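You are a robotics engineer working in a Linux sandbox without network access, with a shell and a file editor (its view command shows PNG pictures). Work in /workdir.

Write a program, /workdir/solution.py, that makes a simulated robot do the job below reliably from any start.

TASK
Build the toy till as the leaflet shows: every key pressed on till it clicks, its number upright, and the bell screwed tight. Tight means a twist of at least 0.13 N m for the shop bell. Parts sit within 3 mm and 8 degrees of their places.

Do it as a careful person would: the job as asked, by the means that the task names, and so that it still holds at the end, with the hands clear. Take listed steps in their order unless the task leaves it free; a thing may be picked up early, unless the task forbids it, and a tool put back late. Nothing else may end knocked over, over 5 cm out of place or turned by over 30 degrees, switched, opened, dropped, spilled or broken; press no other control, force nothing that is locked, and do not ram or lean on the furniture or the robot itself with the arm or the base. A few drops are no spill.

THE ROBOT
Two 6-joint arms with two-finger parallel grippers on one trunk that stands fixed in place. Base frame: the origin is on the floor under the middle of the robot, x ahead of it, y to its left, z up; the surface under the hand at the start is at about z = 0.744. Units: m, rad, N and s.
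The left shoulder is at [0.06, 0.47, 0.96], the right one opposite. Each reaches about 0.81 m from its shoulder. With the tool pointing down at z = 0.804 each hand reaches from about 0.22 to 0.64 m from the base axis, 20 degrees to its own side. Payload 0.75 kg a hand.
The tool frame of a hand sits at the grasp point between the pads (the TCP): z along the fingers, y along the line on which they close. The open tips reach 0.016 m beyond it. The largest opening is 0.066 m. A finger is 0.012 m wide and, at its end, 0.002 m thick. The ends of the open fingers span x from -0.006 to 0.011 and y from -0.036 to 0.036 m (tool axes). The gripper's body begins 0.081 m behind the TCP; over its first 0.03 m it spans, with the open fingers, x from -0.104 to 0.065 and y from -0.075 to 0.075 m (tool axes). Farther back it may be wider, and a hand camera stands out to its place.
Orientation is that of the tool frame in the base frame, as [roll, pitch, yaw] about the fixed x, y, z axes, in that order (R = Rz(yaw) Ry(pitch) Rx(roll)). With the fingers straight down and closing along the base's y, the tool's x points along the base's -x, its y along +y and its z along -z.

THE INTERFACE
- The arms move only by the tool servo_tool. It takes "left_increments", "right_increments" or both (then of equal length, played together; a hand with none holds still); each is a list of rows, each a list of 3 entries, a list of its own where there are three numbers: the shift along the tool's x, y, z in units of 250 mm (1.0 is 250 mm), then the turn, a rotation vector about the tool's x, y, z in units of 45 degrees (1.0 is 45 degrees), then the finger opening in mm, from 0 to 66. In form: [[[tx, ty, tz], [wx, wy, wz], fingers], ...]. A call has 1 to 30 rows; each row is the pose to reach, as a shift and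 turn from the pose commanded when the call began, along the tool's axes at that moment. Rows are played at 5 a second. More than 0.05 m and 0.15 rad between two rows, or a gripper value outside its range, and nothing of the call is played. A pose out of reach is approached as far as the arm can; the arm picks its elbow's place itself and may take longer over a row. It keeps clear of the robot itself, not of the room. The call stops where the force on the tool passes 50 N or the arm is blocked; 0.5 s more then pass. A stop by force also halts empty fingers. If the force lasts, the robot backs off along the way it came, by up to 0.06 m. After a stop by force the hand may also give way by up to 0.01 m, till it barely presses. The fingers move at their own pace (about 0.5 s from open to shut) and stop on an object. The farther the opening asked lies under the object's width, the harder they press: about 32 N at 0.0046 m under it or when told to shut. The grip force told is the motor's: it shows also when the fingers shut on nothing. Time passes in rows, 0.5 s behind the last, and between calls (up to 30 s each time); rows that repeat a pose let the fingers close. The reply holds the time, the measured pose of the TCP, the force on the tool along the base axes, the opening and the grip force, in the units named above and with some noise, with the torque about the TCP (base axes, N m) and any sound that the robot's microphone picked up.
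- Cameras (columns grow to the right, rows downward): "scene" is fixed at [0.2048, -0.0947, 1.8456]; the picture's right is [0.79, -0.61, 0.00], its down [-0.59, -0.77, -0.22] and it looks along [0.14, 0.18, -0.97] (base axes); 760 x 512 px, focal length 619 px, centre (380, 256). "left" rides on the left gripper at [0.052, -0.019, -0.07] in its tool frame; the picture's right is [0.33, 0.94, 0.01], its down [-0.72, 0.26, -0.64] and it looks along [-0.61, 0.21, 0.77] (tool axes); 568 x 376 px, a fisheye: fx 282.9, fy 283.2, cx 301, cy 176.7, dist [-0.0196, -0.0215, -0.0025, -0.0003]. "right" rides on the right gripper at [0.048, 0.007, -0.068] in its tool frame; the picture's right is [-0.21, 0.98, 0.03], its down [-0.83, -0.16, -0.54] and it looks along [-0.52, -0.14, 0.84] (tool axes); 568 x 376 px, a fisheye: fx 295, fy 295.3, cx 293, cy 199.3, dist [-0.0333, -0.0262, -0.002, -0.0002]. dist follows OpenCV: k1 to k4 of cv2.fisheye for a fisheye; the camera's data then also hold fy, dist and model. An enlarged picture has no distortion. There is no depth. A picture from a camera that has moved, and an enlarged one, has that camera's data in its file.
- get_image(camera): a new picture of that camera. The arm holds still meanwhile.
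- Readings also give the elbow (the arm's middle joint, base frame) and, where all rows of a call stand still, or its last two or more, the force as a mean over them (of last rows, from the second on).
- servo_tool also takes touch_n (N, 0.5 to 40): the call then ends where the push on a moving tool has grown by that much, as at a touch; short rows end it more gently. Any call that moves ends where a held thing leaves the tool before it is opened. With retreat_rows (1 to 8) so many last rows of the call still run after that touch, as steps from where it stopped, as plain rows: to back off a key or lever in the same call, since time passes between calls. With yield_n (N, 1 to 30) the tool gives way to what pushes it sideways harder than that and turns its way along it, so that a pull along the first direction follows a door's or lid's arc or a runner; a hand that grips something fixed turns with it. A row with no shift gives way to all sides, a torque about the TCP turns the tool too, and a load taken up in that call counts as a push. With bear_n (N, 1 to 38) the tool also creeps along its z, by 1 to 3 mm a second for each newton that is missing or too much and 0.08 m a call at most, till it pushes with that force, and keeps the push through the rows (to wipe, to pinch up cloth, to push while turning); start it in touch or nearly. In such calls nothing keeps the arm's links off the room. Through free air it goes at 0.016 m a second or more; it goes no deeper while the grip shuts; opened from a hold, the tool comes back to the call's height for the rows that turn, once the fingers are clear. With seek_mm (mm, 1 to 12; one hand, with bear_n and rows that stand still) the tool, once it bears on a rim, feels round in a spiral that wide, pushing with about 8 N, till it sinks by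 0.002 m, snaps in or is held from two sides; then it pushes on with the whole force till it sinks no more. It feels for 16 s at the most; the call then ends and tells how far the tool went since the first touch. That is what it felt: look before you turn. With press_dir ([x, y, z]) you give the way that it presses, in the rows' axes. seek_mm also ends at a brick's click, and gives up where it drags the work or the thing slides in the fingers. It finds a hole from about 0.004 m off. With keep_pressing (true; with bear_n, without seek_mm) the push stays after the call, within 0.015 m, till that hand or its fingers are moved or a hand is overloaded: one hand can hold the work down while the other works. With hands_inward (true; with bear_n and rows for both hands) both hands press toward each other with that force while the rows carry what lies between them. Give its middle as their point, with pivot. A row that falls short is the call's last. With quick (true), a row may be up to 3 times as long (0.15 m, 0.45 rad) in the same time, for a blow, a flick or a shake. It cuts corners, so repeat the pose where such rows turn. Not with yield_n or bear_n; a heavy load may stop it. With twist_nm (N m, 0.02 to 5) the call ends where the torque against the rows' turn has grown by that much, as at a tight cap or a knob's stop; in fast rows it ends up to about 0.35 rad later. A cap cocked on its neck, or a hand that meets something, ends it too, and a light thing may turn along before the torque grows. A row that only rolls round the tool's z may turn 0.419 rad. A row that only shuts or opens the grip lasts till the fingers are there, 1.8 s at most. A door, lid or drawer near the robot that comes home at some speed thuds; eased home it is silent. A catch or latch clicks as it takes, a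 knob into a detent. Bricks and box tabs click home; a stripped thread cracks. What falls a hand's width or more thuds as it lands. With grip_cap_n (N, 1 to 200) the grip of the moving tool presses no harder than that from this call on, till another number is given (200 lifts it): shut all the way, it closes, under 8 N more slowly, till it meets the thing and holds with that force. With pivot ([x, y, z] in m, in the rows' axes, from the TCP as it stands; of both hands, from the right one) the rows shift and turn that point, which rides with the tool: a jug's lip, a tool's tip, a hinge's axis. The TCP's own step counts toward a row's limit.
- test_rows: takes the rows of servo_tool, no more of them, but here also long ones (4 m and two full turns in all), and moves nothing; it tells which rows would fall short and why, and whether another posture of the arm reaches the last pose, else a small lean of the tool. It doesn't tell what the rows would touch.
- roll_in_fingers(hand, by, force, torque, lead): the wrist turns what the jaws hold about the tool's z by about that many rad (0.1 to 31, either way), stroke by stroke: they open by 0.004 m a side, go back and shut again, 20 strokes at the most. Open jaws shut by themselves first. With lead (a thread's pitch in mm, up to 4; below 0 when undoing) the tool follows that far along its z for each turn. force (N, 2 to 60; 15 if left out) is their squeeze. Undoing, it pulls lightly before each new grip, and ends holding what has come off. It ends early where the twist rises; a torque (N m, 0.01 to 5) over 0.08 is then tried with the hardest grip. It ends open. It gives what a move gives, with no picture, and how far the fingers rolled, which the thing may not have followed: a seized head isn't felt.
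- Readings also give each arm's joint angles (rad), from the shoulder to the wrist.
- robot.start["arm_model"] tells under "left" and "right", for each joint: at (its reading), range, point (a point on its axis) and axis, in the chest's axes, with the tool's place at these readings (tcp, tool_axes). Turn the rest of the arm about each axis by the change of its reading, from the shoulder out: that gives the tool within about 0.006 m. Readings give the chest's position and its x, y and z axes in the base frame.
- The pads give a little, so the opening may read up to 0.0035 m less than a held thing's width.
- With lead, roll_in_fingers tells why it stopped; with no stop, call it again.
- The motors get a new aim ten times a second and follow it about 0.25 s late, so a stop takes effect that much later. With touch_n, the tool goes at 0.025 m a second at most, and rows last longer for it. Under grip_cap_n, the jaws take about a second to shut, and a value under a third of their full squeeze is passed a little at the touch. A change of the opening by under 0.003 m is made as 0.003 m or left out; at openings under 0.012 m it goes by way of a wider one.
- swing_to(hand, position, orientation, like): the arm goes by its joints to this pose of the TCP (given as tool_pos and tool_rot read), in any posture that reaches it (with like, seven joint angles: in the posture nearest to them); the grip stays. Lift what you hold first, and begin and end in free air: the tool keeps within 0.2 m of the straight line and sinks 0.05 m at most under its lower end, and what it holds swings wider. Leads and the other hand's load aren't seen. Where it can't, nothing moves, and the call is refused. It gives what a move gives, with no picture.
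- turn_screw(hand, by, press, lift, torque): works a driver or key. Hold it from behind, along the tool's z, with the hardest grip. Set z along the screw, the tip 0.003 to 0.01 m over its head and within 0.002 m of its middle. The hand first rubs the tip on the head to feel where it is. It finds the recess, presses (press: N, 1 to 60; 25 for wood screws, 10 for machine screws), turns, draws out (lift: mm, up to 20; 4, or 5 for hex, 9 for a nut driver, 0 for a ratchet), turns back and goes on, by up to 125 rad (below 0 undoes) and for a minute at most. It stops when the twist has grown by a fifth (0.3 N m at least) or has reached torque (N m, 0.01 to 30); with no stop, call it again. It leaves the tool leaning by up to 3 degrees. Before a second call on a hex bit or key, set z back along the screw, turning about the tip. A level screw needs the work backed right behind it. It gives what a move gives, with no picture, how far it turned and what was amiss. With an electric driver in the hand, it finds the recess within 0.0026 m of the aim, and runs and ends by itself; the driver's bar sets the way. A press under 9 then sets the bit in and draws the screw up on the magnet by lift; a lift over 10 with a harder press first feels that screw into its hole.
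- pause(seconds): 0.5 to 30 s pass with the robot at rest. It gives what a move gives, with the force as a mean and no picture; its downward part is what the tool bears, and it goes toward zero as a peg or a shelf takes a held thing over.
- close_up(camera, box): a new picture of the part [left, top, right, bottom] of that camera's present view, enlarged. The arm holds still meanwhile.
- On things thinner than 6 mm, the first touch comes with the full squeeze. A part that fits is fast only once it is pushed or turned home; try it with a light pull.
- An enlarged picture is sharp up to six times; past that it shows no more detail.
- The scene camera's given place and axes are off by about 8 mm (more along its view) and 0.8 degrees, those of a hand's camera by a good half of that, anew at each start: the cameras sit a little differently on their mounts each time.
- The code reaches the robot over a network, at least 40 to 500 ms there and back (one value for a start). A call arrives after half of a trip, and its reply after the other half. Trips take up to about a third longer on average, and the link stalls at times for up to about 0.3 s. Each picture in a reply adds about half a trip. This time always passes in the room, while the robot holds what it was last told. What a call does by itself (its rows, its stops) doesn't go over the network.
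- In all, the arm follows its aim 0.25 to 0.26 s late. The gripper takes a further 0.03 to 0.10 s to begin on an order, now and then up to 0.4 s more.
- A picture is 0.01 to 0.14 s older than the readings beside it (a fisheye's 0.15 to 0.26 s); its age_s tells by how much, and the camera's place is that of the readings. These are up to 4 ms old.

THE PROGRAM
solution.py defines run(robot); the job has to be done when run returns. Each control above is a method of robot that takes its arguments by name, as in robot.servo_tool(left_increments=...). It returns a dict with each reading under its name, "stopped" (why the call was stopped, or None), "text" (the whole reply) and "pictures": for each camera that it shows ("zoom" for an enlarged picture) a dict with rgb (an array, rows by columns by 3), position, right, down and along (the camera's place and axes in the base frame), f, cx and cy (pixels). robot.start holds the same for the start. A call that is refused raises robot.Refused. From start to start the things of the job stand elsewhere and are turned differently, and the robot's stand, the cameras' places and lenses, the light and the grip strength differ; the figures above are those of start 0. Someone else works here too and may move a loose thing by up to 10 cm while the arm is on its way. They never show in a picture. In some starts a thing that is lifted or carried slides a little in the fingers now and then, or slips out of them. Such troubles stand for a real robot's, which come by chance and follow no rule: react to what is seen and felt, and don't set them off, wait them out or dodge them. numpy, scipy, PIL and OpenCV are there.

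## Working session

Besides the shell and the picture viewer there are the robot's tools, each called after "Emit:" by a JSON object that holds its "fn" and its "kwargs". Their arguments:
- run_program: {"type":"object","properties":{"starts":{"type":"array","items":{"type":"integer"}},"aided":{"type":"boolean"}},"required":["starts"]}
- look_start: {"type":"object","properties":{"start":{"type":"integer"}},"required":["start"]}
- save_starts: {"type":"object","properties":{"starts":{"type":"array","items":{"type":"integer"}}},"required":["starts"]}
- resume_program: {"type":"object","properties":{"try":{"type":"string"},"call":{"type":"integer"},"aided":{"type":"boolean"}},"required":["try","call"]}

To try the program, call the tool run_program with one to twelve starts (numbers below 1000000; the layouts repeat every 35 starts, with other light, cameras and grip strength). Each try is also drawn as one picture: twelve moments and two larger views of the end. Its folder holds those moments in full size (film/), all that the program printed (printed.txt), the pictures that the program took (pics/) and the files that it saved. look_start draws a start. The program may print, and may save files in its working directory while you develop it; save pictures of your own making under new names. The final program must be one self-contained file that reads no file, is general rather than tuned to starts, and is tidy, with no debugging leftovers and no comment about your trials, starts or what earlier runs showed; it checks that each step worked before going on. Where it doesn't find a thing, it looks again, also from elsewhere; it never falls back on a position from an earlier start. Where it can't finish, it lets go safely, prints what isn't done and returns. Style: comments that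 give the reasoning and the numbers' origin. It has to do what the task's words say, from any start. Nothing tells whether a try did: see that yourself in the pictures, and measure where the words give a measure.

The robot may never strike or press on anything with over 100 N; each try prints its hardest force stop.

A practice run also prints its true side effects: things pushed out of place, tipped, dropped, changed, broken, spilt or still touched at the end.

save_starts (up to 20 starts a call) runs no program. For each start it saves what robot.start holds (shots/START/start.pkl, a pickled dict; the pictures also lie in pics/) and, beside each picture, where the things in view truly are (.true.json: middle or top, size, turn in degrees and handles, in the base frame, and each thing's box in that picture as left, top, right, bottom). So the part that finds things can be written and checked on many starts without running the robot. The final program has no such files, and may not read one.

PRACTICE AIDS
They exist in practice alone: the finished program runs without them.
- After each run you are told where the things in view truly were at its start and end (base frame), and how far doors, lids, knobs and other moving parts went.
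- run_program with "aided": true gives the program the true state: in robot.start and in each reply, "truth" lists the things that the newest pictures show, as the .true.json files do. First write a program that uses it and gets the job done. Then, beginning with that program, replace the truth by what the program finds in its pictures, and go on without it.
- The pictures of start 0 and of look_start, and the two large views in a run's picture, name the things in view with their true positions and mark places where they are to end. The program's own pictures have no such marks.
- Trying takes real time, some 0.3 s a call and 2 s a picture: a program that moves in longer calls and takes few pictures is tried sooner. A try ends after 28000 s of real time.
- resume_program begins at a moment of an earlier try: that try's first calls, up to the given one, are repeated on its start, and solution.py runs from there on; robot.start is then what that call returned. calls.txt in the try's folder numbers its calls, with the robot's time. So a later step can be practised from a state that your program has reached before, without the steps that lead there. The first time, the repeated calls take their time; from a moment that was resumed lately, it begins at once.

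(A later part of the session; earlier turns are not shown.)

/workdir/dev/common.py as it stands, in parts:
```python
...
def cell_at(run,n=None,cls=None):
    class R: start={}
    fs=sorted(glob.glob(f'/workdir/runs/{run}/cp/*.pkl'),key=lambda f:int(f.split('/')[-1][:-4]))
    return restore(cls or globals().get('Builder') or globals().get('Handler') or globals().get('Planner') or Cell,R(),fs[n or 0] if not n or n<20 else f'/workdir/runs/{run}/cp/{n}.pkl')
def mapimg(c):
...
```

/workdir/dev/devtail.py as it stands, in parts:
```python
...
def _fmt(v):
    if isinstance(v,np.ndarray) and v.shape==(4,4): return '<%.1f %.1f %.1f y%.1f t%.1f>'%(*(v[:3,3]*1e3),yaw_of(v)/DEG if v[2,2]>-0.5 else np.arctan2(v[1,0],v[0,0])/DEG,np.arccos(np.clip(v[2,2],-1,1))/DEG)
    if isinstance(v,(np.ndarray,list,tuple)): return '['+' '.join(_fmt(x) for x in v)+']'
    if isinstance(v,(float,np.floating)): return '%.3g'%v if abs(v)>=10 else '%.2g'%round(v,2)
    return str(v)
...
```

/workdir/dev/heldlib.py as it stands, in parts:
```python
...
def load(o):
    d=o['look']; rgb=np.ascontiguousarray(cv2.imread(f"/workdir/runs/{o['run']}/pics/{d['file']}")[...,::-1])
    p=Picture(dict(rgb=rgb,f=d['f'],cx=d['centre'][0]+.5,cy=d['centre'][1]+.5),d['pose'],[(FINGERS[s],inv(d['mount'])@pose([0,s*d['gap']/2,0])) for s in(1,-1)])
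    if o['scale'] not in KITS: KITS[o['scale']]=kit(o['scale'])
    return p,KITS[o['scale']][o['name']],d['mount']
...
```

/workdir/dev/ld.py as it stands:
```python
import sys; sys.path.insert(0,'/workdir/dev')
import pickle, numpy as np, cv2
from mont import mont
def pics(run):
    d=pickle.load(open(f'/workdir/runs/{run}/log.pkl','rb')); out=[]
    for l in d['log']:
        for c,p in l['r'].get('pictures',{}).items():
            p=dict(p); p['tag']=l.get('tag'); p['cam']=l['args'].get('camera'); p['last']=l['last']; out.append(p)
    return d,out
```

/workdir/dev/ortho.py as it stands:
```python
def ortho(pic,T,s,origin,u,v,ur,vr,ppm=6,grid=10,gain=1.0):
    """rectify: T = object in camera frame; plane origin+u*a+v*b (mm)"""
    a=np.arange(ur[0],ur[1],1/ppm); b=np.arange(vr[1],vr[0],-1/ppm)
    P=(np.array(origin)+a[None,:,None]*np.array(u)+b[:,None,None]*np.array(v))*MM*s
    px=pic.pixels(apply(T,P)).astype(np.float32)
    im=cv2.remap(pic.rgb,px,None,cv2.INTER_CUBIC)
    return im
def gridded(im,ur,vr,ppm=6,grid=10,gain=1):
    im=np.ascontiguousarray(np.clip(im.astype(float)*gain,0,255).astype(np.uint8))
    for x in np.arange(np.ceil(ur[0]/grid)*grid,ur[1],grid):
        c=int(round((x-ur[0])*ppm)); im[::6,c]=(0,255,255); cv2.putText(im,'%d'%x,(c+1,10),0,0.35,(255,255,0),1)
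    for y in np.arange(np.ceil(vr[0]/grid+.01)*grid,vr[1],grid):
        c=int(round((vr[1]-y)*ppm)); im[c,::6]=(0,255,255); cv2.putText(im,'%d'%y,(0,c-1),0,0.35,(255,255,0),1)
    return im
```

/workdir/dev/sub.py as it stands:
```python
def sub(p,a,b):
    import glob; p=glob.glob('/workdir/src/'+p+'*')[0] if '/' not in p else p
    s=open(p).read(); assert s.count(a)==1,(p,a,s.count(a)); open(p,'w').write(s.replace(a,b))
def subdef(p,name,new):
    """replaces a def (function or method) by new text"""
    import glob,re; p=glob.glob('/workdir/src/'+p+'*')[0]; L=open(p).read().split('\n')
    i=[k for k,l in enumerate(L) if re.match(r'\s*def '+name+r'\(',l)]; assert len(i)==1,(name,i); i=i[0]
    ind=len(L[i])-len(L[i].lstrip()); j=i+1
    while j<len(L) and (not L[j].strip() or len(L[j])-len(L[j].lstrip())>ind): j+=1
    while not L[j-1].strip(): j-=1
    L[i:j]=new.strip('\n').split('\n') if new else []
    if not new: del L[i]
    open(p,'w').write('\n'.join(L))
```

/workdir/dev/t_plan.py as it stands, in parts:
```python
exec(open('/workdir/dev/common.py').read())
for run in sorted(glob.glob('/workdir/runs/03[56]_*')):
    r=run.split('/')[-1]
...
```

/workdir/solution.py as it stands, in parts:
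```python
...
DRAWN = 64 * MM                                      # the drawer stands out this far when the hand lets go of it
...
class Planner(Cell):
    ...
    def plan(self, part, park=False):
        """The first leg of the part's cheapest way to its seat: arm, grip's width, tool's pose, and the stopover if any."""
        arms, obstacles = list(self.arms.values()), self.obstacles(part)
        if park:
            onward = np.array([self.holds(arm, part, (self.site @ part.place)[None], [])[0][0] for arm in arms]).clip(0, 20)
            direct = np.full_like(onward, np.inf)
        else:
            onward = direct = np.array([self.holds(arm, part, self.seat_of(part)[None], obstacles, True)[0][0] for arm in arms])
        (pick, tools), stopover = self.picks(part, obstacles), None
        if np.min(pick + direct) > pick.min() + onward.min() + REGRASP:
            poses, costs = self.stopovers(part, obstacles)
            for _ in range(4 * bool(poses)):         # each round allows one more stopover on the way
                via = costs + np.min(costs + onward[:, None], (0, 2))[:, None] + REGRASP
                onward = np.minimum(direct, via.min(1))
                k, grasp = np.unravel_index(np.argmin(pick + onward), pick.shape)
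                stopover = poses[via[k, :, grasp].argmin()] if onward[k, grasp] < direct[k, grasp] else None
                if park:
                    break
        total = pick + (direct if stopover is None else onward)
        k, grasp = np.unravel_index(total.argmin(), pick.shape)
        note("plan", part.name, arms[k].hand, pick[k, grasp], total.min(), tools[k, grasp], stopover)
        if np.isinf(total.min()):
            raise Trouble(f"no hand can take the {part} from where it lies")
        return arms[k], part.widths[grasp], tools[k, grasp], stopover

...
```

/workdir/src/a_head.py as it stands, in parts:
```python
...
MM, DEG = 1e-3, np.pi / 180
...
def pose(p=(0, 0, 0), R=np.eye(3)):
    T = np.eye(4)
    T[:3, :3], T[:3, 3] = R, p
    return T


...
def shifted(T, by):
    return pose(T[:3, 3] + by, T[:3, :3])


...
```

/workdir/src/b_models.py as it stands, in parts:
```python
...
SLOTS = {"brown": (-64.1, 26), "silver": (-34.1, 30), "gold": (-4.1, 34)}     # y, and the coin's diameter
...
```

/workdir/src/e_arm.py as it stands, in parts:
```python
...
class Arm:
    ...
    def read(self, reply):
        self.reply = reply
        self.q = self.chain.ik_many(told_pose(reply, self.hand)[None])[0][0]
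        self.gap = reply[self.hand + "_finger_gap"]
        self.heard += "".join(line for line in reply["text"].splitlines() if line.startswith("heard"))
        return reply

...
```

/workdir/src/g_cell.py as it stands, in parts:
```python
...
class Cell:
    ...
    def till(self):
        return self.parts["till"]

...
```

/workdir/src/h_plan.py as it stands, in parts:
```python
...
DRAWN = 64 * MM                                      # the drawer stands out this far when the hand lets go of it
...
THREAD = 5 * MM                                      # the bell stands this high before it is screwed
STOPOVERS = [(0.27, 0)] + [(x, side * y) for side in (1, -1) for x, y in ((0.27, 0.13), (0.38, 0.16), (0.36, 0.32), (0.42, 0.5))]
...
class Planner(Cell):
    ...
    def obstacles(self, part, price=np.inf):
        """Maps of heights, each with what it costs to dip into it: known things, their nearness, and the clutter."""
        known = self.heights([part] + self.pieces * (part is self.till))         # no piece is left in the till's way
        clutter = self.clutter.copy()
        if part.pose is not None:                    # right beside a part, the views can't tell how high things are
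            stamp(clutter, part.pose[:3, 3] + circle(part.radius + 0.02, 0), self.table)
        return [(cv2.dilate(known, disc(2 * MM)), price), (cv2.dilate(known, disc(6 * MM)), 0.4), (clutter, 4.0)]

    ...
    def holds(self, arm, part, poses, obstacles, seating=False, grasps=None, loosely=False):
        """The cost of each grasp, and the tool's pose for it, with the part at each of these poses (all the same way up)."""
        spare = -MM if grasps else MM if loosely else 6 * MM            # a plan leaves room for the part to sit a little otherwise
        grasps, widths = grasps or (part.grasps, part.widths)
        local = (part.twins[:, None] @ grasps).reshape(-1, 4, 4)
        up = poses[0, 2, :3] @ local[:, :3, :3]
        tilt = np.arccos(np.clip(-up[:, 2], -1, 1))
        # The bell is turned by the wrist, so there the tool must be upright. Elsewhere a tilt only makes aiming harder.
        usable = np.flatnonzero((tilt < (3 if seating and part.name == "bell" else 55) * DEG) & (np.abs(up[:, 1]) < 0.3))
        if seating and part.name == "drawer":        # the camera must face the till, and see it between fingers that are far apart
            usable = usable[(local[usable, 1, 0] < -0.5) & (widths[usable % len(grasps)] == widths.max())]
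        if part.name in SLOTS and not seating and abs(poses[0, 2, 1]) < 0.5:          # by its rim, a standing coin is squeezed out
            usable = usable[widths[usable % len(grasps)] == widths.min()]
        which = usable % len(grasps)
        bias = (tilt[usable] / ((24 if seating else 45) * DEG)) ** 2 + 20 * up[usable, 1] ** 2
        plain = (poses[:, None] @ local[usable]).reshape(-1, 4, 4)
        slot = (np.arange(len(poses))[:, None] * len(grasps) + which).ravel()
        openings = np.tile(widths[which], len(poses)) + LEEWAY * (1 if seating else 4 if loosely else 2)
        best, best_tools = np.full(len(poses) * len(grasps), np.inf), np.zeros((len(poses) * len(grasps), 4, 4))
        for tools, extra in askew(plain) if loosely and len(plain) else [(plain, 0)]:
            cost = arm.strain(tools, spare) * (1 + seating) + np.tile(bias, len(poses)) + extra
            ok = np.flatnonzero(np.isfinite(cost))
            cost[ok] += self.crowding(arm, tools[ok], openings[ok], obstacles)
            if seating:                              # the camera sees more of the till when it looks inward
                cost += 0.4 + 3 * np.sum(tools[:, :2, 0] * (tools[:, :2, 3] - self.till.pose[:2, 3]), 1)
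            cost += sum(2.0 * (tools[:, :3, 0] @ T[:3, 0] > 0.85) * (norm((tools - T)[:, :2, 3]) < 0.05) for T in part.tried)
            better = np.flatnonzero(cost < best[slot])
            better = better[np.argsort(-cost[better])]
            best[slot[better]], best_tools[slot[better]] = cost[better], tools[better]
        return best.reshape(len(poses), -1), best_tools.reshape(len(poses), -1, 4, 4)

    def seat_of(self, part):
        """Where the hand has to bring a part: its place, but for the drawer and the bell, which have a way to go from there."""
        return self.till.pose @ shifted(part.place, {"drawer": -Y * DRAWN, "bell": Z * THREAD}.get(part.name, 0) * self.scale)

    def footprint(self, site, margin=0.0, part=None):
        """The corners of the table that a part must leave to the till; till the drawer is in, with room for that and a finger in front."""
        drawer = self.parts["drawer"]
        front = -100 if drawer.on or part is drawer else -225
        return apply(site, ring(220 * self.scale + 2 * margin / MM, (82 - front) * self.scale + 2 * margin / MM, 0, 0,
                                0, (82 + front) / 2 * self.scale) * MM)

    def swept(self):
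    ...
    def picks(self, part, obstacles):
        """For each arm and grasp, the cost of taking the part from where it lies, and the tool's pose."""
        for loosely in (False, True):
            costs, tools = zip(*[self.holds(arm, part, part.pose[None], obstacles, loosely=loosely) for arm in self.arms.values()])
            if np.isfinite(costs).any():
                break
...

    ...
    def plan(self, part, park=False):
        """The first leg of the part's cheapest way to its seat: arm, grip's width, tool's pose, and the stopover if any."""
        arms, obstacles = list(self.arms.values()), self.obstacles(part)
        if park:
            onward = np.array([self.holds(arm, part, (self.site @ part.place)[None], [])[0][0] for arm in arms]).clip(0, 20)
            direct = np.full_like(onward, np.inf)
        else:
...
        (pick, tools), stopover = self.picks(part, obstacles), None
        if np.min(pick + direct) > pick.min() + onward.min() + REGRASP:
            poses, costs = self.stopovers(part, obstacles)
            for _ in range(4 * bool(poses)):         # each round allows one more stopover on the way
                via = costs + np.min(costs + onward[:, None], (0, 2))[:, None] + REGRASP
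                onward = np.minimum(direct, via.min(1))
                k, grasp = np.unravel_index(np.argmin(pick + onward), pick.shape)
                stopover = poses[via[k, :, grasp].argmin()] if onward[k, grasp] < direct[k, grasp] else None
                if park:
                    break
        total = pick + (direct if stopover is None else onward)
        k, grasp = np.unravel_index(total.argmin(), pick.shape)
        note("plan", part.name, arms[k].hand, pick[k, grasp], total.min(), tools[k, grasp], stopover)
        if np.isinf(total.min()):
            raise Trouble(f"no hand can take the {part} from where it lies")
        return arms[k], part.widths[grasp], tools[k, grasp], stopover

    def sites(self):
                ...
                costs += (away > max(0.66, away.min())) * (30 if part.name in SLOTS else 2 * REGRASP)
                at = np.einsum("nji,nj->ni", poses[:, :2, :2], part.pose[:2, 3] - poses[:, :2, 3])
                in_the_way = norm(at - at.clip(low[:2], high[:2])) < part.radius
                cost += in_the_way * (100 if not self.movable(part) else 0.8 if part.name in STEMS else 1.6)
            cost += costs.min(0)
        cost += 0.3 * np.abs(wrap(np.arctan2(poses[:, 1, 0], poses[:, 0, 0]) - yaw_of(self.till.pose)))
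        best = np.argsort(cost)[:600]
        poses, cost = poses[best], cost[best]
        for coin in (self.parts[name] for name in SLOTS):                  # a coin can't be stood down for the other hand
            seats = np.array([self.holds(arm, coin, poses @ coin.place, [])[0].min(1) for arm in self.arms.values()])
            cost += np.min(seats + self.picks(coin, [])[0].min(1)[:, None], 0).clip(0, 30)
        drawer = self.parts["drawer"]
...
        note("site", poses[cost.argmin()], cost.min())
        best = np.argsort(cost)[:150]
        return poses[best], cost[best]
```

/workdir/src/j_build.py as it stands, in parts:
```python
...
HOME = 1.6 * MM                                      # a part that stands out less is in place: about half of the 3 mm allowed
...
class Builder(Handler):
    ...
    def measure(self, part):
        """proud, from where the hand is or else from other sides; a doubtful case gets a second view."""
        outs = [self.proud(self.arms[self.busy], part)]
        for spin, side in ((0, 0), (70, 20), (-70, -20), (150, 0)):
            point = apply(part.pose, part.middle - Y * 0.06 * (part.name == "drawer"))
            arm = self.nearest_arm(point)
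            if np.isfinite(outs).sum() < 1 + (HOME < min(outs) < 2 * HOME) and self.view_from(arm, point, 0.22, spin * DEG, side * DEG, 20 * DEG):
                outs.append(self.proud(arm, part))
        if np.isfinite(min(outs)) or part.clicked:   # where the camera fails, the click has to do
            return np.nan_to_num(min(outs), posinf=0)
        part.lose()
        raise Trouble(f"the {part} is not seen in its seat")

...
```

```bash
cd /workdir && cat > /tmp/e.py <<'EOF'
exec(open('/workdir/dev/sub.py').read())
sub('h_plan','''THREAD = 5 * MM ''','''RUN_UP = 78 * MM                                     # and so much farther, a little askew, when the hand begins to feed it in
THREAD = 5 * MM ''')
sub('h_plan','''            onward = direct = np.array([self.holds(arm, part, self.seat_of(part)[None], obstacles, True)[0][0] for arm in arms])
''','''            ends = np.array([self.seat_of(part) @ pose(-Y * out) for out in {0, RUN_UP * (part.name == "drawer")}])
            onward = direct = np.array([self.holds(arm, part, ends, obstacles, True)[0].max(0) for arm in arms])
''')
sub('h_plan','''        note("site", poses[cost.argmin()], cost.min())
''','''        drawer = self.parts["drawer"]
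        before = poses @ shifted(drawer.place, -Y * (DRAWN * self.scale + RUN_UP + 0.015))          # the till lands within 15 mm
        cost += 30 * np.all([np.isinf(self.holds(arm, drawer, before, [], True)[0]) for arm in self.arms.values()], (0, 2))
        note("site", poses[cost.argmin()], cost.min())
''')
EOF
python3 /tmp/e.py && cat > /tmp/t.py <<'EOF'
exec(open('/workdir/dev/common.py').read())
import re
note=lambda *a: print(*[_fmt(v) for v in a])
for run in sorted(glob.glob('/workdir/runs/039_*')):
    r=run.split('/')[-1]
    n=int(re.search(r'#(\d+) \d+s CHECKPOINT before drawer',open(run+'/notes.txt').read()).group(1))
    c=cell_at(r,n); p=c.parts['drawer']
    print(r,_fmt(c.till.pose),end=' ')
    arm,w,tool,stop=c.plan(p)
    print('   was',[l for l in open(run+'/notes.txt') if ' plan drawer' in l and int(l.split()[0][1:])>=n][0].strip())
EOF
OMP_NUM_THREADS=1 python3 /tmp/t.py; sed -i 's/03\[56\]_\*/03[569]_*/' dev/t_plan.py; OMP_NUM_THREADS=1 python3 dev/t_plan.py
```

```text
039_start100 <362.1 -1.2 747.0 y179.3 t0.3> plan drawer left 0.02 1 <462.8 276.1 780.0 y-179.1 t180.0> None
   was #310 344s plan drawer left 0.02 0.82 <462.8 276.1 780.0 y-179.1 t180.0> None
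039_start106 <415.5 5.7 735.4 y-164.6 t0.2> plan drawer left 0.11 1.1 <576.0 422.2 769.6 y111.5 t180.0> None
   was #317 360s plan drawer left 0.11 0.94 <576.0 422.2 769.6 y111.5 t180.0> None
039_start108 <362.1 0.5 742.2 y179.5 t0.3> plan drawer left 0.21 1.2 <531.2 277.3 775.0 y-85.9 t180.0> None
   was #392 502s plan drawer left 0.21 1 <531.2 277.3 775.0 y-85.9 t180.0> None
039_start126 <418.2 17.4 727.9 y-179.9 t0.5> plan drawer left 0.53 1.7 <594.6 430.2 762.0 y21.2 t172.5> None
   was #418 556s plan drawer left 0.61 1.5 <596.0 430.8 762.5 y21.2 t180.0> None
039_start130 <401.2 27.8 739.4 y-165.3 t0.2> plan drawer left 0.06 1.1 <528.1 349.3 773.2 y104.6 t180.0> None
   was #371 495s plan drawer left 0.06 0.87 <528.1 349.3 773.2 y104.6 t180.0> None
039_start148 <422.7 -39.4 740.7 y-150.3 t0.8> plan drawer left 0.18 1.2 <579.2 311.0 776.4 y104.9 t180.0> None
   was #381 539s plan drawer left 0.18 1.1 <579.2 311.0 776.4 y104.9 t180.0> None
039_start96 <401.2 -2.2 729.5 y-165.1 t0.4> plan drawer left 0.93 2 <591.3 218.3 762.8 y-100.5 t172.5> None
   was #338 396s plan drawer left 0.93 1.9 <591.3 218.3 762.8 y-100.5 t172.5> None
039_start99 <397.2 -60.1 735.4 y-165.6 t0.1> plan drawer left inf inf <0.0 0.0 0.0 y0.0 t90.0> <372.0 412.0 734.1 y0.0 t0.0>
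87 13 16 13 r 380.0 -20.0 739.5 y-165.0 3.0s 4 8 0 3 2 total | left | 0| 9+1
88 10 18 13 r 360.0 -0.0 740.2 y180.0 4.0s 4 total 7 9 3 8 roll | left | -0| 5+1
89 13 22 13 l 400.0 -0.0 738.9 y-150.0 4.8s 4 2 total 7 5 6 1 bell | left | 0| display+1
90 12 14 13 r 360.0 -0.0 747.6 y180.0 3.1s 2 6 total 4 9 3 1 7 5 0 | left | 21|
91 23 47 8 l 420.0 20.0 728.3 y180.0 6.3s 4 total 5 7 3 6 9 roll 1 bell | left | 14| 2+1
92 6 8 13 r 360.0 -0.0 740.9 y180.0 2.4s 1 2 6 8 9 | left | 0|
93 9 11 13 r 340.0 -0.0 745.4 y180.0 3.2s 6 9 5 0 3 total 7 4 1 | left | -0|
94 8 12 13 r 360.0 -0.0 733.5 y180.0 2.9s 7 4 2 5 9 | left | 0|
13 25 39 9 r 420.0 -20.0 743.2 y-150.0 4.8s 4 9 8 5 1 2 3 6 post | left | -0|
26 23 47 8 l 420.0 20.0 729.6 y180.0 6.3s 4 total 5 7 3 6 9 roll 1 bell | left | 14| 2+1
68 8 10 13 l 360.0 40.0 738.0 y180.0 2.4s 0 2 6 total | left | 90|
69 10 15 13 l 360.0 20.0 738.7 y180.0 4.1s 1 9 7 bell post roll | left | 0| total+1
95 15 26 8 l 400.0 20.0 739.7 y-165.0 5.0s 3 1 2 0 5 4 8 9 | left | -0|
97 11 16 13 r 380.0 20.0 729.0 y-165.0 4.5s 9 8 5 4 0 7 roll bell | left | 0| 2+1
98 19 22 13 l 400.0 20.0 731.2 y180.0 3.7s 0 total 8 5 2 7 6 3 bell roll | left | 160|
00 12 15 13 r 360.0 -0.0 748.4 y180.0 3.2s 5 2 7 3 total roll | left | 55| 4+1 6+1 1+1
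06 18 21 13 l 420.0 -0.0 736.9 y-165.0 2.9s total 1 9 2 roll bell post | left | -0|
08 13 14 13 r 360.0 -0.0 741.4 y180.0 2.7s 9 2 6 5 3 7 0 1 | left | 16|
26 23 47 8 l 420.0 20.0 729.0 y180.0 6.5s 4 total 5 7 3 6 9 roll 1 bell | left | 14| 2+1
30 15 27 8 l 400.0 20.0 739.7 y-165.0 5.1s 3 1 2 0 5 4 8 9 | left | -0|
48 26 40 13 r 420.0 -40.0 742.9 y-150.0 5.8s 9 8 5 1 2 3 6 post | left | 0| total+1
96 13 19 13 r 400.0 -0.0 731.4 y-165.0 4.2s 3 6 total 7 1 0 8 roll | left | -0| bell+1 9+1
99 17 19 13 r 400.0 -60.0 734.1 y-165.0 4.0s total 5 drawer 3 4 0 9 7 roll 2 | left | -0| !drawer bell+1Traceback (most recent call last):
  File "/tmp/t.py", line 9, in <module>
    arm,w,tool,stop=c.plan(p)
                    ~~~~~~^^^
  File "/workdir/src/h_plan.py", line 157, in plan
    raise Trouble(f"no hand can take the {part} from where it lies")
Trouble: no hand can take the drawer from where it lies
```

```bash
cd /workdir && cat > /tmp/t.py <<'EOF'
exec(open('/workdir/dev/common.py').read())
import re
note=lambda *a: print(*[_fmt(v) for v in a])
np.set_printoptions(precision=2)
r='039_start99'; run='/workdir/runs/'+r
n=int(re.search(r'#(\d+) \d+s CHECKPOINT before drawer',open(run+'/notes.txt').read()).group(1))
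c=cell_at(r,n); p=c.parts['drawer']; print(_fmt(p.pose))
for g,w in zip(p.grasps,p.widths):
    if w==p.widths.max() and g[1,0]<-0.5 and g[2,2]<-0.6: print(_fmt(g),g[:3,2],w)
for out in (0,0.04,0.078,0.093):
  for arm in c.arms.values():
    T=c.seat_of(p)@pose(-Y*out)
    a=c.holds(arm,p,T[None],[],True)[0][0]; b=c.holds(arm,p,T[None],c.obstacles(p),True)[0][0]
    k=(p.widths==p.widths.max())
    print(out,arm.hand,np.flatnonzero(np.isfinite(a)),a[np.isfinite(a)],b[np.isfinite(a)])
pk=c.picks(p,c.obstacles(p))[0]
for x in pk: print(np.flatnonzero(np.isfinite(x)),x[np.isfinite(x)])
EOF
OMP_NUM_THREADS=1 python3 /tmp/t.py; grep -n "drawer" src/b_parts.py
```

```text
<492.0 -596.0 734.1 y30.0 t0.0>
<0.0 -22.5 33.5 y-90.0 t180.0> [ 0.  0. -1.] 0.05558139817174744
<0.0 -24.0 33.8 y-90.0 t172.5> [ 0.    0.13 -0.99] 0.05558139817174744
<0.0 -25.7 33.9 y-90.0 t165.0> [ 0.    0.26 -0.97] 0.05558139817174744
<0.0 -27.3 33.8 y-90.0 t157.5> [ 0.    0.38 -0.92] 0.05558139817174744
<0.0 -28.9 33.5 y-90.0 t150.0> [ 0.    0.5  -0.87] 0.05558139817174744
<0.0 -30.4 33.0 y-90.0 t142.5> [ 0.    0.61 -0.79] 0.05558139817174744
<0.0 -31.9 32.3 y-90.0 t135.0> [ 0.    0.71 -0.71] 0.05558139817174744
<0.0 -33.3 31.4 y-90.0 t127.5> [ 0.    0.79 -0.61] 0.05558139817174744
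<0.0 -14.2 26.2 y-90.0 t127.5> [ 0.   -0.79 -0.61] 0.05558139817174744
<0.0 -14.9 27.6 y-90.0 t135.0> [ 0.   -0.71 -0.71] 0.05558139817174744
<0.0 -15.8 29.0 y-90.0 t142.5> [ 0.   -0.61 -0.79] 0.05558139817174744
<0.0 -16.9 30.2 y-90.0 t150.0> [ 0.   -0.5  -0.87] 0.05558139817174744
<0.0 -18.1 31.3 y-90.0 t157.5> [ 0.   -0.38 -0.92] 0.05558139817174744
<0.0 -19.5 32.2 y-90.0 t165.0> [ 0.   -0.26 -0.97] 0.05558139817174744
<0.0 -20.9 32.9 y-90.0 t172.5> [ 0.   -0.13 -0.99] 0.05558139817174744
<0.0 -9.6 33.5 y-90.0 t180.0> [ 0.  0. -1.] 0.05558139817174744
<0.0 -11.2 33.8 y-90.0 t172.5> [ 0.    0.13 -0.99] 0.05558139817174744
<0.0 -12.8 33.9 y-90.0 t165.0> [ 0.    0.26 -0.97] 0.05558139817174744
<0.0 -14.4 33.8 y-90.0 t157.5> [ 0.    0.38 -0.92] 0.05558139817174744
<0.0 -16.0 33.5 y-90.0 t150.0> [ 0.    0.5  -0.87] 0.05558139817174744
<0.0 -17.6 33.0 y-90.0 t142.5> [ 0.    0.61 -0.79] 0.05558139817174744
<0.0 -19.0 32.3 y-90.0 t135.0> [ 0.    0.71 -0.71] 0.05558139817174744
<0.0 -20.4 31.4 y-90.0 t127.5> [ 0.    0.79 -0.61] 0.05558139817174744
<0.0 -1.3 26.2 y-90.0 t127.5> [ 0.   -0.79 -0.61] 0.05558139817174744
<0.0 -2.1 27.6 y-90.0 t135.0> [ 0.   -0.71 -0.71] 0.05558139817174744
<0.0 -2.9 29.0 y-90.0 t142.5> [ 0.   -0.61 -0.79] 0.05558139817174744
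<0.0 -4.0 30.2 y-90.0 t150.0> [ 0.   -0.5  -0.87] 0.05558139817174744
<0.0 -5.2 31.3 y-90.0 t157.5> [ 0.   -0.38 -0.92] 0.05558139817174744
<0.0 -6.6 32.2 y-90.0 t165.0> [ 0.   -0.26 -0.97] 0.05558139817174744
<0.0 -8.0 32.9 y-90.0 t172.5> [ 0.   -0.13 -0.99] 0.05558139817174744
<0.0 3.3 33.5 y-90.0 t180.0> [ 0.  0. -1.] 0.05558139817174744
<0.0 1.7 33.8 y-90.0 t172.5> [ 0.    0.13 -0.99] 0.05558139817174744
<0.0 0.1 33.9 y-90.0 t165.0> [ 0.    0.26 -0.97] 0.05558139817174744
<0.0 -1.5 33.8 y-90.0 t157.5> [ 0.    0.38 -0.92] 0.05558139817174744
<0.0 -3.1 33.5 y-90.0 t150.0> [ 0.    0.5  -0.87] 0.05558139817174744
<0.0 -4.7 33.0 y-90.0 t142.5> [ 0.    0.61 -0.79] 0.05558139817174744
<0.0 -6.2 32.3 y-90.0 t135.0> [ 0.    0.71 -0.71] 0.05558139817174744
<0.0 -7.5 31.4 y-90.0 t127.5> [ 0.    0.79 -0.61] 0.05558139817174744
<0.0 11.5 26.2 y-90.0 t127.5> [ 0.   -0.79 -0.61] 0.05558139817174744
<0.0 10.8 27.6 y-90.0 t135.0> [ 0.   -0.71 -0.71] 0.05558139817174744
<0.0 9.9 29.0 y-90.0 t142.5> [ 0.   -0.61 -0.79] 0.05558139817174744
<0.0 8.9 30.2 y-90.0 t150.0> [ 0.   -0.5  -0.87] 0.05558139817174744
<0.0 7.6 31.3 y-90.0 t157.5> [ 0.   -0.38 -0.92] 0.05558139817174744
<0.0 6.3 32.2 y-90.0 t165.0> [ 0.   -0.26 -0.97] 0.05558139817174744
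<0.0 4.8 32.9 y-90.0 t172.5> [ 0.   -0.13 -0.99] 0.05558139817174744
0 left [ 48  49  50  51  52  53  94  95 144 145 146 147 148 149 190 191 240 241 242 243 244 245 246 286 287] [0.93 0.96 1.23 1.79 2.73 3.98 1.96 1.18 0.95 0.95 1.2  1.74 2.66 3.89 2.66 1.29 0.99 0.95 1.18 1.7  2.58 3.81 5.72 6.03 1.54] [0.93 0.96 1.23 1.79 2.73 3.98 1.96 1.18 1.35 1.35 1.2  1.74 2.66 3.89  inf  inf  inf  inf  inf  inf  inf  inf  inf  inf  inf]
0 right [ 89  90  91  92  93  94  95 185 186 187 188 189 190 191 240 281 282 283 284 285 286 287] [5.86 4.57 3.56 2.82 2.38 2.36 4.   5.81 4.5  3.47 2.71 2.22 2.06 2.62 4.22 5.76 4.44 3.4  2.62 2.1  1.86 2.06] [ inf  inf  inf  inf  inf 2.36 4.    inf  inf  inf  inf  inf  inf  inf  inf  inf  inf  inf  inf  inf  inf  inf]
0.04 left [ 48  49  50  51  52  53  92  93  94  95 144 145 146 147 148 149 189 190 191 240 241 242 243 244 245 285 286 287] [0.96 1.03 1.35 1.98 2.96 4.3  3.93 2.25 1.5  1.11 0.94 1.01 1.31 1.92 2.89 4.19 2.51 1.56 1.11 0.93 0.98 1.27 1.86 2.81 4.09 3.17 1.67 1.13] [0.96 1.03 1.35 1.98 2.96 4.3   inf 2.25 1.5  1.11 0.94 1.01 1.31 1.92 2.89 4.19 2.51 1.56 1.11 0.93 0.98 1.27 1.86 2.81 4.09 3.17 1.67 1.13]
0.04 right [ 89  90  91  92  93 185 186 187 188 189 190 281 282 283 284 285 286] [6.08 4.84 3.91 3.35 3.49 6.   4.73 3.77 3.13 2.93 4.34 5.93 4.65 3.66 2.96 2.61 2.97] [ inf  inf  inf  inf 3.49  inf  inf  inf  inf 2.93 4.34  inf  inf  inf  inf 2.61 2.97]
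0.078 left [ 48  49  50  51  52  53  91  92  93  94  95 144 145 146 147 148 149 187 188 189 190 191 240 241 242 243 244 245 284 285 286 287] [1.04 1.14 1.49 2.19 3.17 4.66 4.25 2.88 2.03 1.48 1.15 1.01 1.1  1.44 2.12 3.1  4.54 4.87 3.02 2.06 1.47 1.13 0.98 1.07 1.39 2.05 3.03 4.41 3.3  2.13 1.48 1.12] [1.04 1.14 1.49 2.19 3.17 4.66  inf 3.28 2.03 1.48 1.15 1.01 1.1  1.44 2.12 3.1  4.54  inf 3.02 2.06 1.47 1.13 0.98 1.07 1.39 2.05 3.03 4.41 3.7  2.13 1.48 1.12]
0.078 right [ 89  90  91  92 185 186 187 188 281 282 283 284 285] [6.45 5.34 4.74 5.72 6.29 5.12 4.34 4.27 6.17 4.96 4.09 3.68 4.73] [ inf  inf  inf 6.12  inf  inf  inf 4.27  inf  inf  inf 4.08 4.73]
0.093 left [ 48  49  50  51  52  53  90  91  92  93  94  95 144 145 146 147 148 149 187 188 189 190 191 240 241 242 243 244 245 283 284 285 286 287] [1.08 1.18 1.56 2.28 3.26 4.8  5.82 3.93 2.8  2.02 1.49 1.18 1.05 1.14 1.5  2.2  3.19 4.68 4.19 2.86 2.03 1.48 1.16 1.01 1.11 1.45 2.13 3.11 4.56 4.72 2.99 2.05 1.47 1.13] [1.08 1.18 1.56 2.28 3.26 4.8   inf  inf  inf 2.02 1.49 1.18 1.05 1.14 1.5  2.2  3.19 4.68  inf 3.26 2.03 1.48 1.16 1.01 1.11 1.45 2.13 3.11 4.56  inf 2.99 2.05 1.47 1.13]
0.093 right [ 89  90  91 185 186 187 188 281 282 283 284] [6.7  5.73 5.7  6.48 5.38 4.83 6.19 6.32 5.15 4.39 4.42] [ inf  inf  inf  inf  inf  inf 6.59  inf  inf  inf 4.42]
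[] []
[  0   1   2   3   4   5  41  42  43  44  45  46  47  48  49  50  51  52  53  90  91  92  93  94  95  96  97  98  99 100 101 137 138 139 140 141 142 143 144 145 146 147 148 149 150 186 187 188 189
 190 191 192 193 194 195 196 197 198 233 234 235 236 237 238 239 240 241 242 243 244 245 246 282 283 284 285 286 287 288 289 290 291 292 329 330 331 332 333 334 335 336 337 338 339 340 341 342 378
 379 380 381 382 383 384 385 386 425 426 427 428 429 430 431 432 433 474 475 476 477 478 479 480 481 482 483 484 485 486 521 522 523 524 525 526 527 528 529 530 531 532 533 534 535 571 572 573 574
 575 576 577 578 579 580 581 582 619 620 621 622 623 624 625 626 627 628 629 630 631 667 668 669 670 671 672 673 674 675 713 714 715 716 717 718 719 720 721 722 723 724 762 763 764 765 766 767] [0.04 0.09 0.2  0.4  0.74 1.39 2.04 1.44 0.95 0.59 0.34 0.17 0.07 0.31 0.4  0.55 0.77 1.09 1.64 1.2  0.82 0.56 0.39 0.29 0.27 0.04 0.08 0.18 0.37 0.66 1.14 2.04 1.45 0.96 0.6  0.35 0.17 0.07 0.3
 0.39 0.53 0.74 1.03 1.47 2.31 1.19 0.82 0.56 0.39 0.28 0.26 0.03 0.07 0.17 0.35 0.61 1.01 1.7  2.04 1.46 0.97 0.61 0.35 0.17 0.07 0.28 0.37 0.52 0.72 0.99 1.37 1.97 1.58 0.81 0.55 0.38 0.28 0.25
 0.05 0.08 0.18 0.35 1.   1.77 1.29 0.89 0.57 0.34 0.17 0.08 0.2  0.28 0.42 0.62 0.88 1.24 1.74 1.08 0.76 0.51 0.33 0.22 0.18 0.13 0.24 0.95 1.75 1.25 0.85 0.55 0.33 0.19 0.12 0.34 0.48 1.11 0.79
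 0.55 0.4  0.31 0.29 0.02 0.05 0.14 4.3  4.52 4.83 5.25 2.33 1.69 1.12 0.69 0.41 0.19 0.07 0.3  0.4  0.54 0.73 0.97 5.28 5.69 6.26 0.89 0.6  0.42 0.3  0.27 0.02 0.05 0.14 0.29 0.51 0.81 1.23 1.3
 0.78 0.46 0.22 0.07 0.35 0.45 0.59 0.78 1.02 1.32 1.73 2.29 1.04 0.68 0.49 0.36 0.31 0.08 0.15 0.31 0.63 5.74 5.25 4.86 0.55 0.33 0.18 0.1  0.28 0.38 0.55 0.86 1.91 5.1  4.77 4.53 4.37 4.27 0.24]
90:    parts.append(Part("drawer", "yellow", scale, shape, (0, -24.7, SILL), grips, [(level, 360)], lookalikes=turns(Z, 2)))
```

```bash
cd /workdir && cat > /tmp/t.py <<'EOF'
exec(open('/workdir/dev/common.py').read())
import re
r='039_start99'; run='/workdir/runs/'+r
n=int(re.search(r'#(\d+) \d+s CHECKPOINT before drawer',open(run+'/notes.txt').read()).group(1))
c0=cell_at(r); c=cell_at(r,n)
cv2.imwrite('/tmp/a.png',np.hstack([mapimg(c0),mapimg(c)])[...,::-1])
print(_fmt(c0.parts['drawer'].pose),_fmt(c0.till.pose),_fmt(c0.parts['rack'].pose))
import json
for s in range(35):
    f=glob.glob(f'/workdir/shots/{s}/pics/*scene.true.json')
    if f:
        T={t['name']:t for t in json.load(open(f[0]))['things']}
        print(s,[(n[:4],[round(v*1e3) for v in T[n]['centre'][:2]],round(T[n]['yaw'])) for n in('till body','cash insert','gold play coin') if n in T])
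EOF
OMP_NUM_THREADS=1 python3 /tmp/t.py
```

```text
<581.1 9.3 734.1 y11.3 t0.0> <562.5 -238.2 734.1 y-87.6 t0.3> <366.3 -494.0 734.1 y76.3 t0.0>
0 [('till', [477, -36], -96), ('cash', [574, 240], 91), ('gold', [287, -262], 78)]
1 [('till', [565, 109], -170), ('cash', [584, 412], -159), ('gold', [437, -165], 94)]
2 [('till', [563, -127], -86), ('cash', [504, 263], 102), ('gold', [394, -377], 116)]
3 [('till', [505, -94], 174), ('cash', [537, 280], 3), ('gold', [265, -504], 84)]
4 [('till', [564, -39], 164), ('cash', [587, 266], -179), ('gold', [348, -289], 122)]
5 [('till', [562, 36], -48), ('cash', [567, 351], -80), ('gold', [352, -280], 100)]
6 [('till', [531, -26], -101), ('cash', [480, 300], 79), ('gold', [388, -291], -121)]
7 [('till', [498, 41], 178), ('cash', [578, 440], -87), ('gold', [292, -255], -113)]
8 [('till', [598, -95], -69), ('cash', [577, 301], -165), ('gold', [420, -418], -76)]
9 [('till', [515, -24], -77), ('cash', [552, 220], -134), ('gold', [448, -229], 103)]
10 [('till', [503, -28], -98), ('cash', [561, 382], 179), ('gold', [447, -408], 109)]
11 [('till', [498, 26], 22), ('cash', [441, 324], -77), ('gold', [386, -284], -68)]
12 [('till', [493, -55], -97), ('cash', [433, 225], -175), ('gold', [309, -261], 83)]
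13 [('till', [532, -12], 98), ('cash', [557, 322], -65), ('gold', [331, -272], 93)]
14 [('till', [554, -13], -83), ('cash', [523, 238], 171), ('gold', [387, -221], 90)]
15 [('till', [538, -64], -112), ('cash', [595, 354], -6), ('gold', [438, -431], 78)]
16 [('till', [496, -50], -95), ('cash', [471, 229], -94), ('gold', [331, -453], 109)]
17 [('till', [509, -105], -90), ('cash', [510, 212], -103), ('gold', [304, -440], 70)]
18 [('till', [509, -29], -88), ('cash', [438, 268], -94), ('gold', [393, -344], 87)]
19 [('till', [565, 47], -82), ('cash', [512, 314], 142), ('gold', [478, -429], 108)]
20 [('till', [500, -171], -92), ('cash', [615, 228], 81), ('gold', [326, -386], 72)]
21 [('till', [570, 18], 84), ('cash', [591, 424], 112), ('gold', [395, -158], 99)]
22 [('till', [454, -77], -176), ('cash', [512, 312], 10), ('gold', [350, -413], 94)]
23 [('till', [481, -156], -88), ('cash', [581, 194], 107), ('gold', [369, -357], 84)]
24 [('till', [459, -13], 86), ('cash', [494, 391], 29), ('gold', [290, -238], 92)]
25 [('till', [537, 8], -74), ('cash', [538, 337], -166), ('gold', [401, -287], 105)]
26 [('till', [548, -82], -103), ('cash', [602, 226], -10), ('gold', [414, -284], 99)]
27 [('till', [480, -68], -80), ('cash', [565, 237], -78), ('gold', [369, -243], -93)]
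28 [('till', [534, 80], -84), ('cash', [529, 422], 129), ('gold', [372, -289], -92)]
29 [('till', [561, -237], -88), ('cash', [586, 0], 12), ('gold', [354, -540], 76)]
30 [('till', [424, -52], -118), ('cash', [471, 270], -90), ('gold', [273, -342], -100)]
31 [('till', [448, -123], 153), ('cash', [653, 194], 6), ('gold', [405, -459], 110)]
32 [('till', [464, 59], -9), ('cash', [438, 401], -95), ('gold', [299, -210], 102)]
33 [('till', [466, 87], 94), ('cash', [522, 347], -93), ('gold', [344, -163], 81)]
34 [('till', [500, 23], -83), ('cash', [563, 293], -27), ('gold', [351, -265], 98)]
```

View /tmp/a.png

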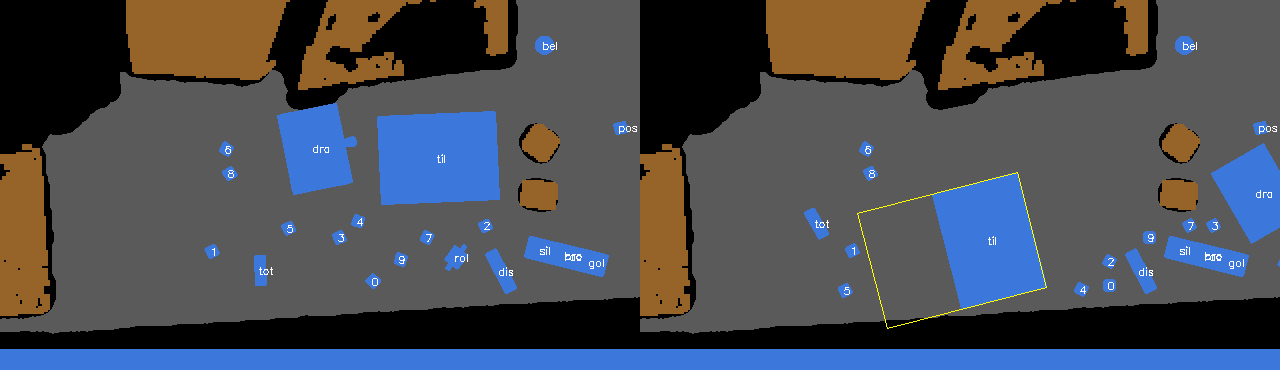

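```bash
cd /workdir && cat > /tmp/e.py <<'EOF'
exec(open('/workdir/dev/sub.py').read())
subdef('h_plan','seat_of','''
    def stations(self, part):
        """A part's first and last pose, in the till's frame, as the hand seats it. The drawer and the bell have a way to go from there."""
        ways = {"drawer": [-Y * (DRAWN + RUN_UP), -Y * DRAWN], "bell": [Z * THREAD]}.get(part.name, [0])
        return np.array([shifted(part.place, way * self.scale) for way in ways])

    def seat_of(self, part):
        return self.till.pose @ self.stations(part)[-1]
''')
s=open('src/h_plan.py').read()
a=s.index('        if park:\n            onward = np.array'); b=s.index('        (pick, tools), stopover')
s=s[:a]+'''        seats = (self.site if park else self.till.pose) @ self.stations(part)
        onward = direct = np.array([self.holds(arm, part, seats, [] if park else obstacles, True)[0].max(0) for arm in arms])
        if park:
            onward, direct = onward.clip(0, 20), np.full_like(onward, np.inf)
'''+s[b:]
a=s.index('        for coin in (self.parts[name] for name in SLOTS)'); b=s.index('        note("site"')
s=s[:a]+'''        for part in (self.parts[name] for name in ("drawer", *SLOTS)):          # there is nowhere to stand these for the other hand
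            seats = [self.holds(arm, part, poses @ self.stations(part)[0], [], part.name == "drawer")[0].min(1) for arm in self.arms.values()]
            cost += np.min(seats + self.picks(part, [])[0].min(1)[:, None], 0).clip(0, 30)
'''+s[b:]
open('src/h_plan.py','w').write(s)
sub('h_plan','''            if seating:                              # the camera sees more of the till when it looks inward
                cost += 0.4 + 3 * np.sum(tools[:, :2, 0] * (tools[:, :2, 3] - self.till.pose[:2, 3]), 1)
''','')
sub('h_plan','''        plain = (poses[:, None] @ local[usable])''','''        if seating:                                  # the camera sees more of the till when it looks inward
            on_till = part.place @ local[usable]
            bias += 0.4 + 3 * np.sum(on_till[:, :2, 0] * on_till[:, :2, 3], 1)
        plain = (poses[:, None] @ local[usable])''')
sub('h_plan','''        if seating and part.name == "drawer":        # the camera must face the till, and see it between fingers that are far apart
            usable = usable[(local[usable, 1, 0] < -0.5) & (widths[usable % len(grasps)] == widths.max())]''','''        if seating and part.name == "drawer":        # the camera must face the till without leaning on it, and see it between wide fingers
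            usable = usable[(local[usable, 1, 0] < -0.5) & (local[usable, 1, 2] > -0.3) & (widths[usable % len(grasps)] == widths.max())]''')
sub('j_build','np.isfinite(outs).sum() < 1 + (HOME < min(outs) < 2 * HOME)','np.isfinite(outs).sum() < 1 + (HOME < min(outs) < 5 * HOME)')
EOF
python3 /tmp/e.py; OMP_NUM_THREADS=1 python3 dev/t_plan.py; grep -h "proud" runs/03[569]_*/notes.txt | python3 -c "
import sys,re,collections
import numpy as np
D=collections.defaultdict(list)
for l in sys.stdin:
    m=re.search(r'proud (\S+) (\S+) <(\S+) (\S+) (\S+)',l); n=m[1]
    n='key' if n.isdigit() else 'coin' if n in('gold','silver','brown') else n
    if float(m[2])>=0.7: D[n].append(float(m[5]) if n!='drawer' else -float(m[4]))
for n,v in D.items():
    v=np.array(v); print(n,len(v),np.percentile(v,[1,10,50,90]).round(1),np.sort(v[(v>1.6)&(v<30)]) if n!='bell' else '')
"
```

```text
87 14 17 13 r 380.0 -20.0 739.5 y-165.0 3.0s 4 8 0 3 2 total | left | 0| 9+1
88 11 18 13 r 360.0 -0.0 740.2 y180.0 4.1s 4 total 7 9 3 8 roll | left | -0| 5+1
89 14 23 13 l 400.0 -0.0 738.9 y-150.0 4.6s 4 2 total 7 5 6 1 bell | left | 0| display+1
90 12 15 13 r 360.0 -0.0 747.6 y180.0 3.1s 2 6 total 4 9 3 1 7 5 0 | left | 21|
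91 23 48 8 l 420.0 20.0 728.3 y180.0 6.0s 4 total 5 7 3 6 9 roll 1 bell | left | 14| 2+1
92 7 8 13 r 360.0 -0.0 740.9 y180.0 2.6s 1 2 6 8 9 | left | 0|
93 9 12 13 r 340.0 -0.0 745.4 y180.0 3.1s 6 9 5 0 3 total 7 4 1 | left | -0|
94 9 12 13 r 360.0 -0.0 733.5 y180.0 2.9s 7 4 2 5 9 | left | 0|
13 26 39 9 r 420.0 -20.0 743.2 y-150.0 4.4s 4 9 8 5 1 2 3 6 post | left | -0|
26 24 48 8 l 420.0 20.0 729.6 y180.0 6.2s 4 total 5 7 3 6 9 roll 1 bell | left | 14| 2+1
68 9 11 13 l 360.0 40.0 738.0 y180.0 2.4s 0 2 6 total | left | 90|
69 10 15 13 l 360.0 20.0 738.7 y180.0 4.1s 1 9 7 bell post roll | left | 0| total+1
95 16 27 8 l 400.0 20.0 739.7 y-165.0 4.9s 3 1 2 0 5 4 8 9 | left | -0|
97 11 16 13 r 380.0 20.0 729.0 y-165.0 4.4s 9 8 5 4 0 7 roll bell | left | 0| 2+1
98 19 23 13 l 400.0 20.0 731.2 y180.0 3.2s 0 total 8 5 2 7 6 3 bell roll | left | 160|
00 13 15 13 r 360.0 -0.0 748.4 y180.0 3.0s 5 2 7 3 total roll | left | 55| 4+1 6+1 1+1
06 19 21 13 l 420.0 -0.0 736.9 y-165.0 3.0s total 1 9 2 roll bell post | left | -0|
08 13 15 13 r 360.0 -0.0 741.4 y180.0 2.7s 9 2 6 5 3 7 0 1 | left | 16|
26 24 47 8 l 420.0 20.0 729.0 y180.0 6.1s 4 total 5 7 3 6 9 roll 1 bell | left | 14| 2+1
30 16 27 8 l 400.0 20.0 739.7 y-165.0 4.9s 3 1 2 0 5 4 8 9 | left | -0|
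48 26 41 13 r 420.0 -40.0 742.9 y-150.0 5.8s 9 8 5 1 2 3 6 post | left | 0| total+1
96 14 19 13 r 400.0 -0.0 731.4 y-165.0 4.2s 3 6 total 7 1 0 8 roll | left | -0| bell+1 9+1
99 18 20 13 r 400.0 -60.0 734.1 y-165.0 3.9s total 5 drawer 3 4 0 9 7 roll 2 | left | -0| bell+1
drawer 65 [-0.2  0.3  1.  67.8] [1.7 1.7 1.9 3.5 4.3 9.8]
bell 184 [-2.6 -1.5  0.7  3.9] 
key 235 [-1.1 -0.3  0.1  0.7] [2.8 2.8 3.3 3.7 5.1 5.3 5.7]
total 20 [-4.3 -1.8 -1.  -0.4] []
coin 118 [-3.1 -1.4 -0.2  1.6] [1.9 2.  2.1 2.4 2.6 2.6 2.8 3.1 5.3 5.8 6.4]
roll 88 [-0.4  0.1  2.3  3. ] [1.8 1.9 2.  2.  2.1 2.1 2.1 2.2 2.2 2.2 2.2 2.2 2.3 2.3 2.3 2.3 2.3 2.3
 2.3 2.4 2.4 2.4 2.4 2.4 2.5 2.5 2.5 2.5 2.5 2.5 2.5 2.5 2.5 2.5 2.6 2.6
 2.6 2.6 2.8 2.8 2.9 2.9 2.9 3.  3.  3.  3.  3.  3.  3.1 3.2 5.5 5.7 6.
 6.1 6.2 6.2]
post 34 [-0.6 -0.3  0.2  1. ] []
display 39 [-0.1  0.1  0.6  1.6] [1.7 1.7 1.7 1.9]
```

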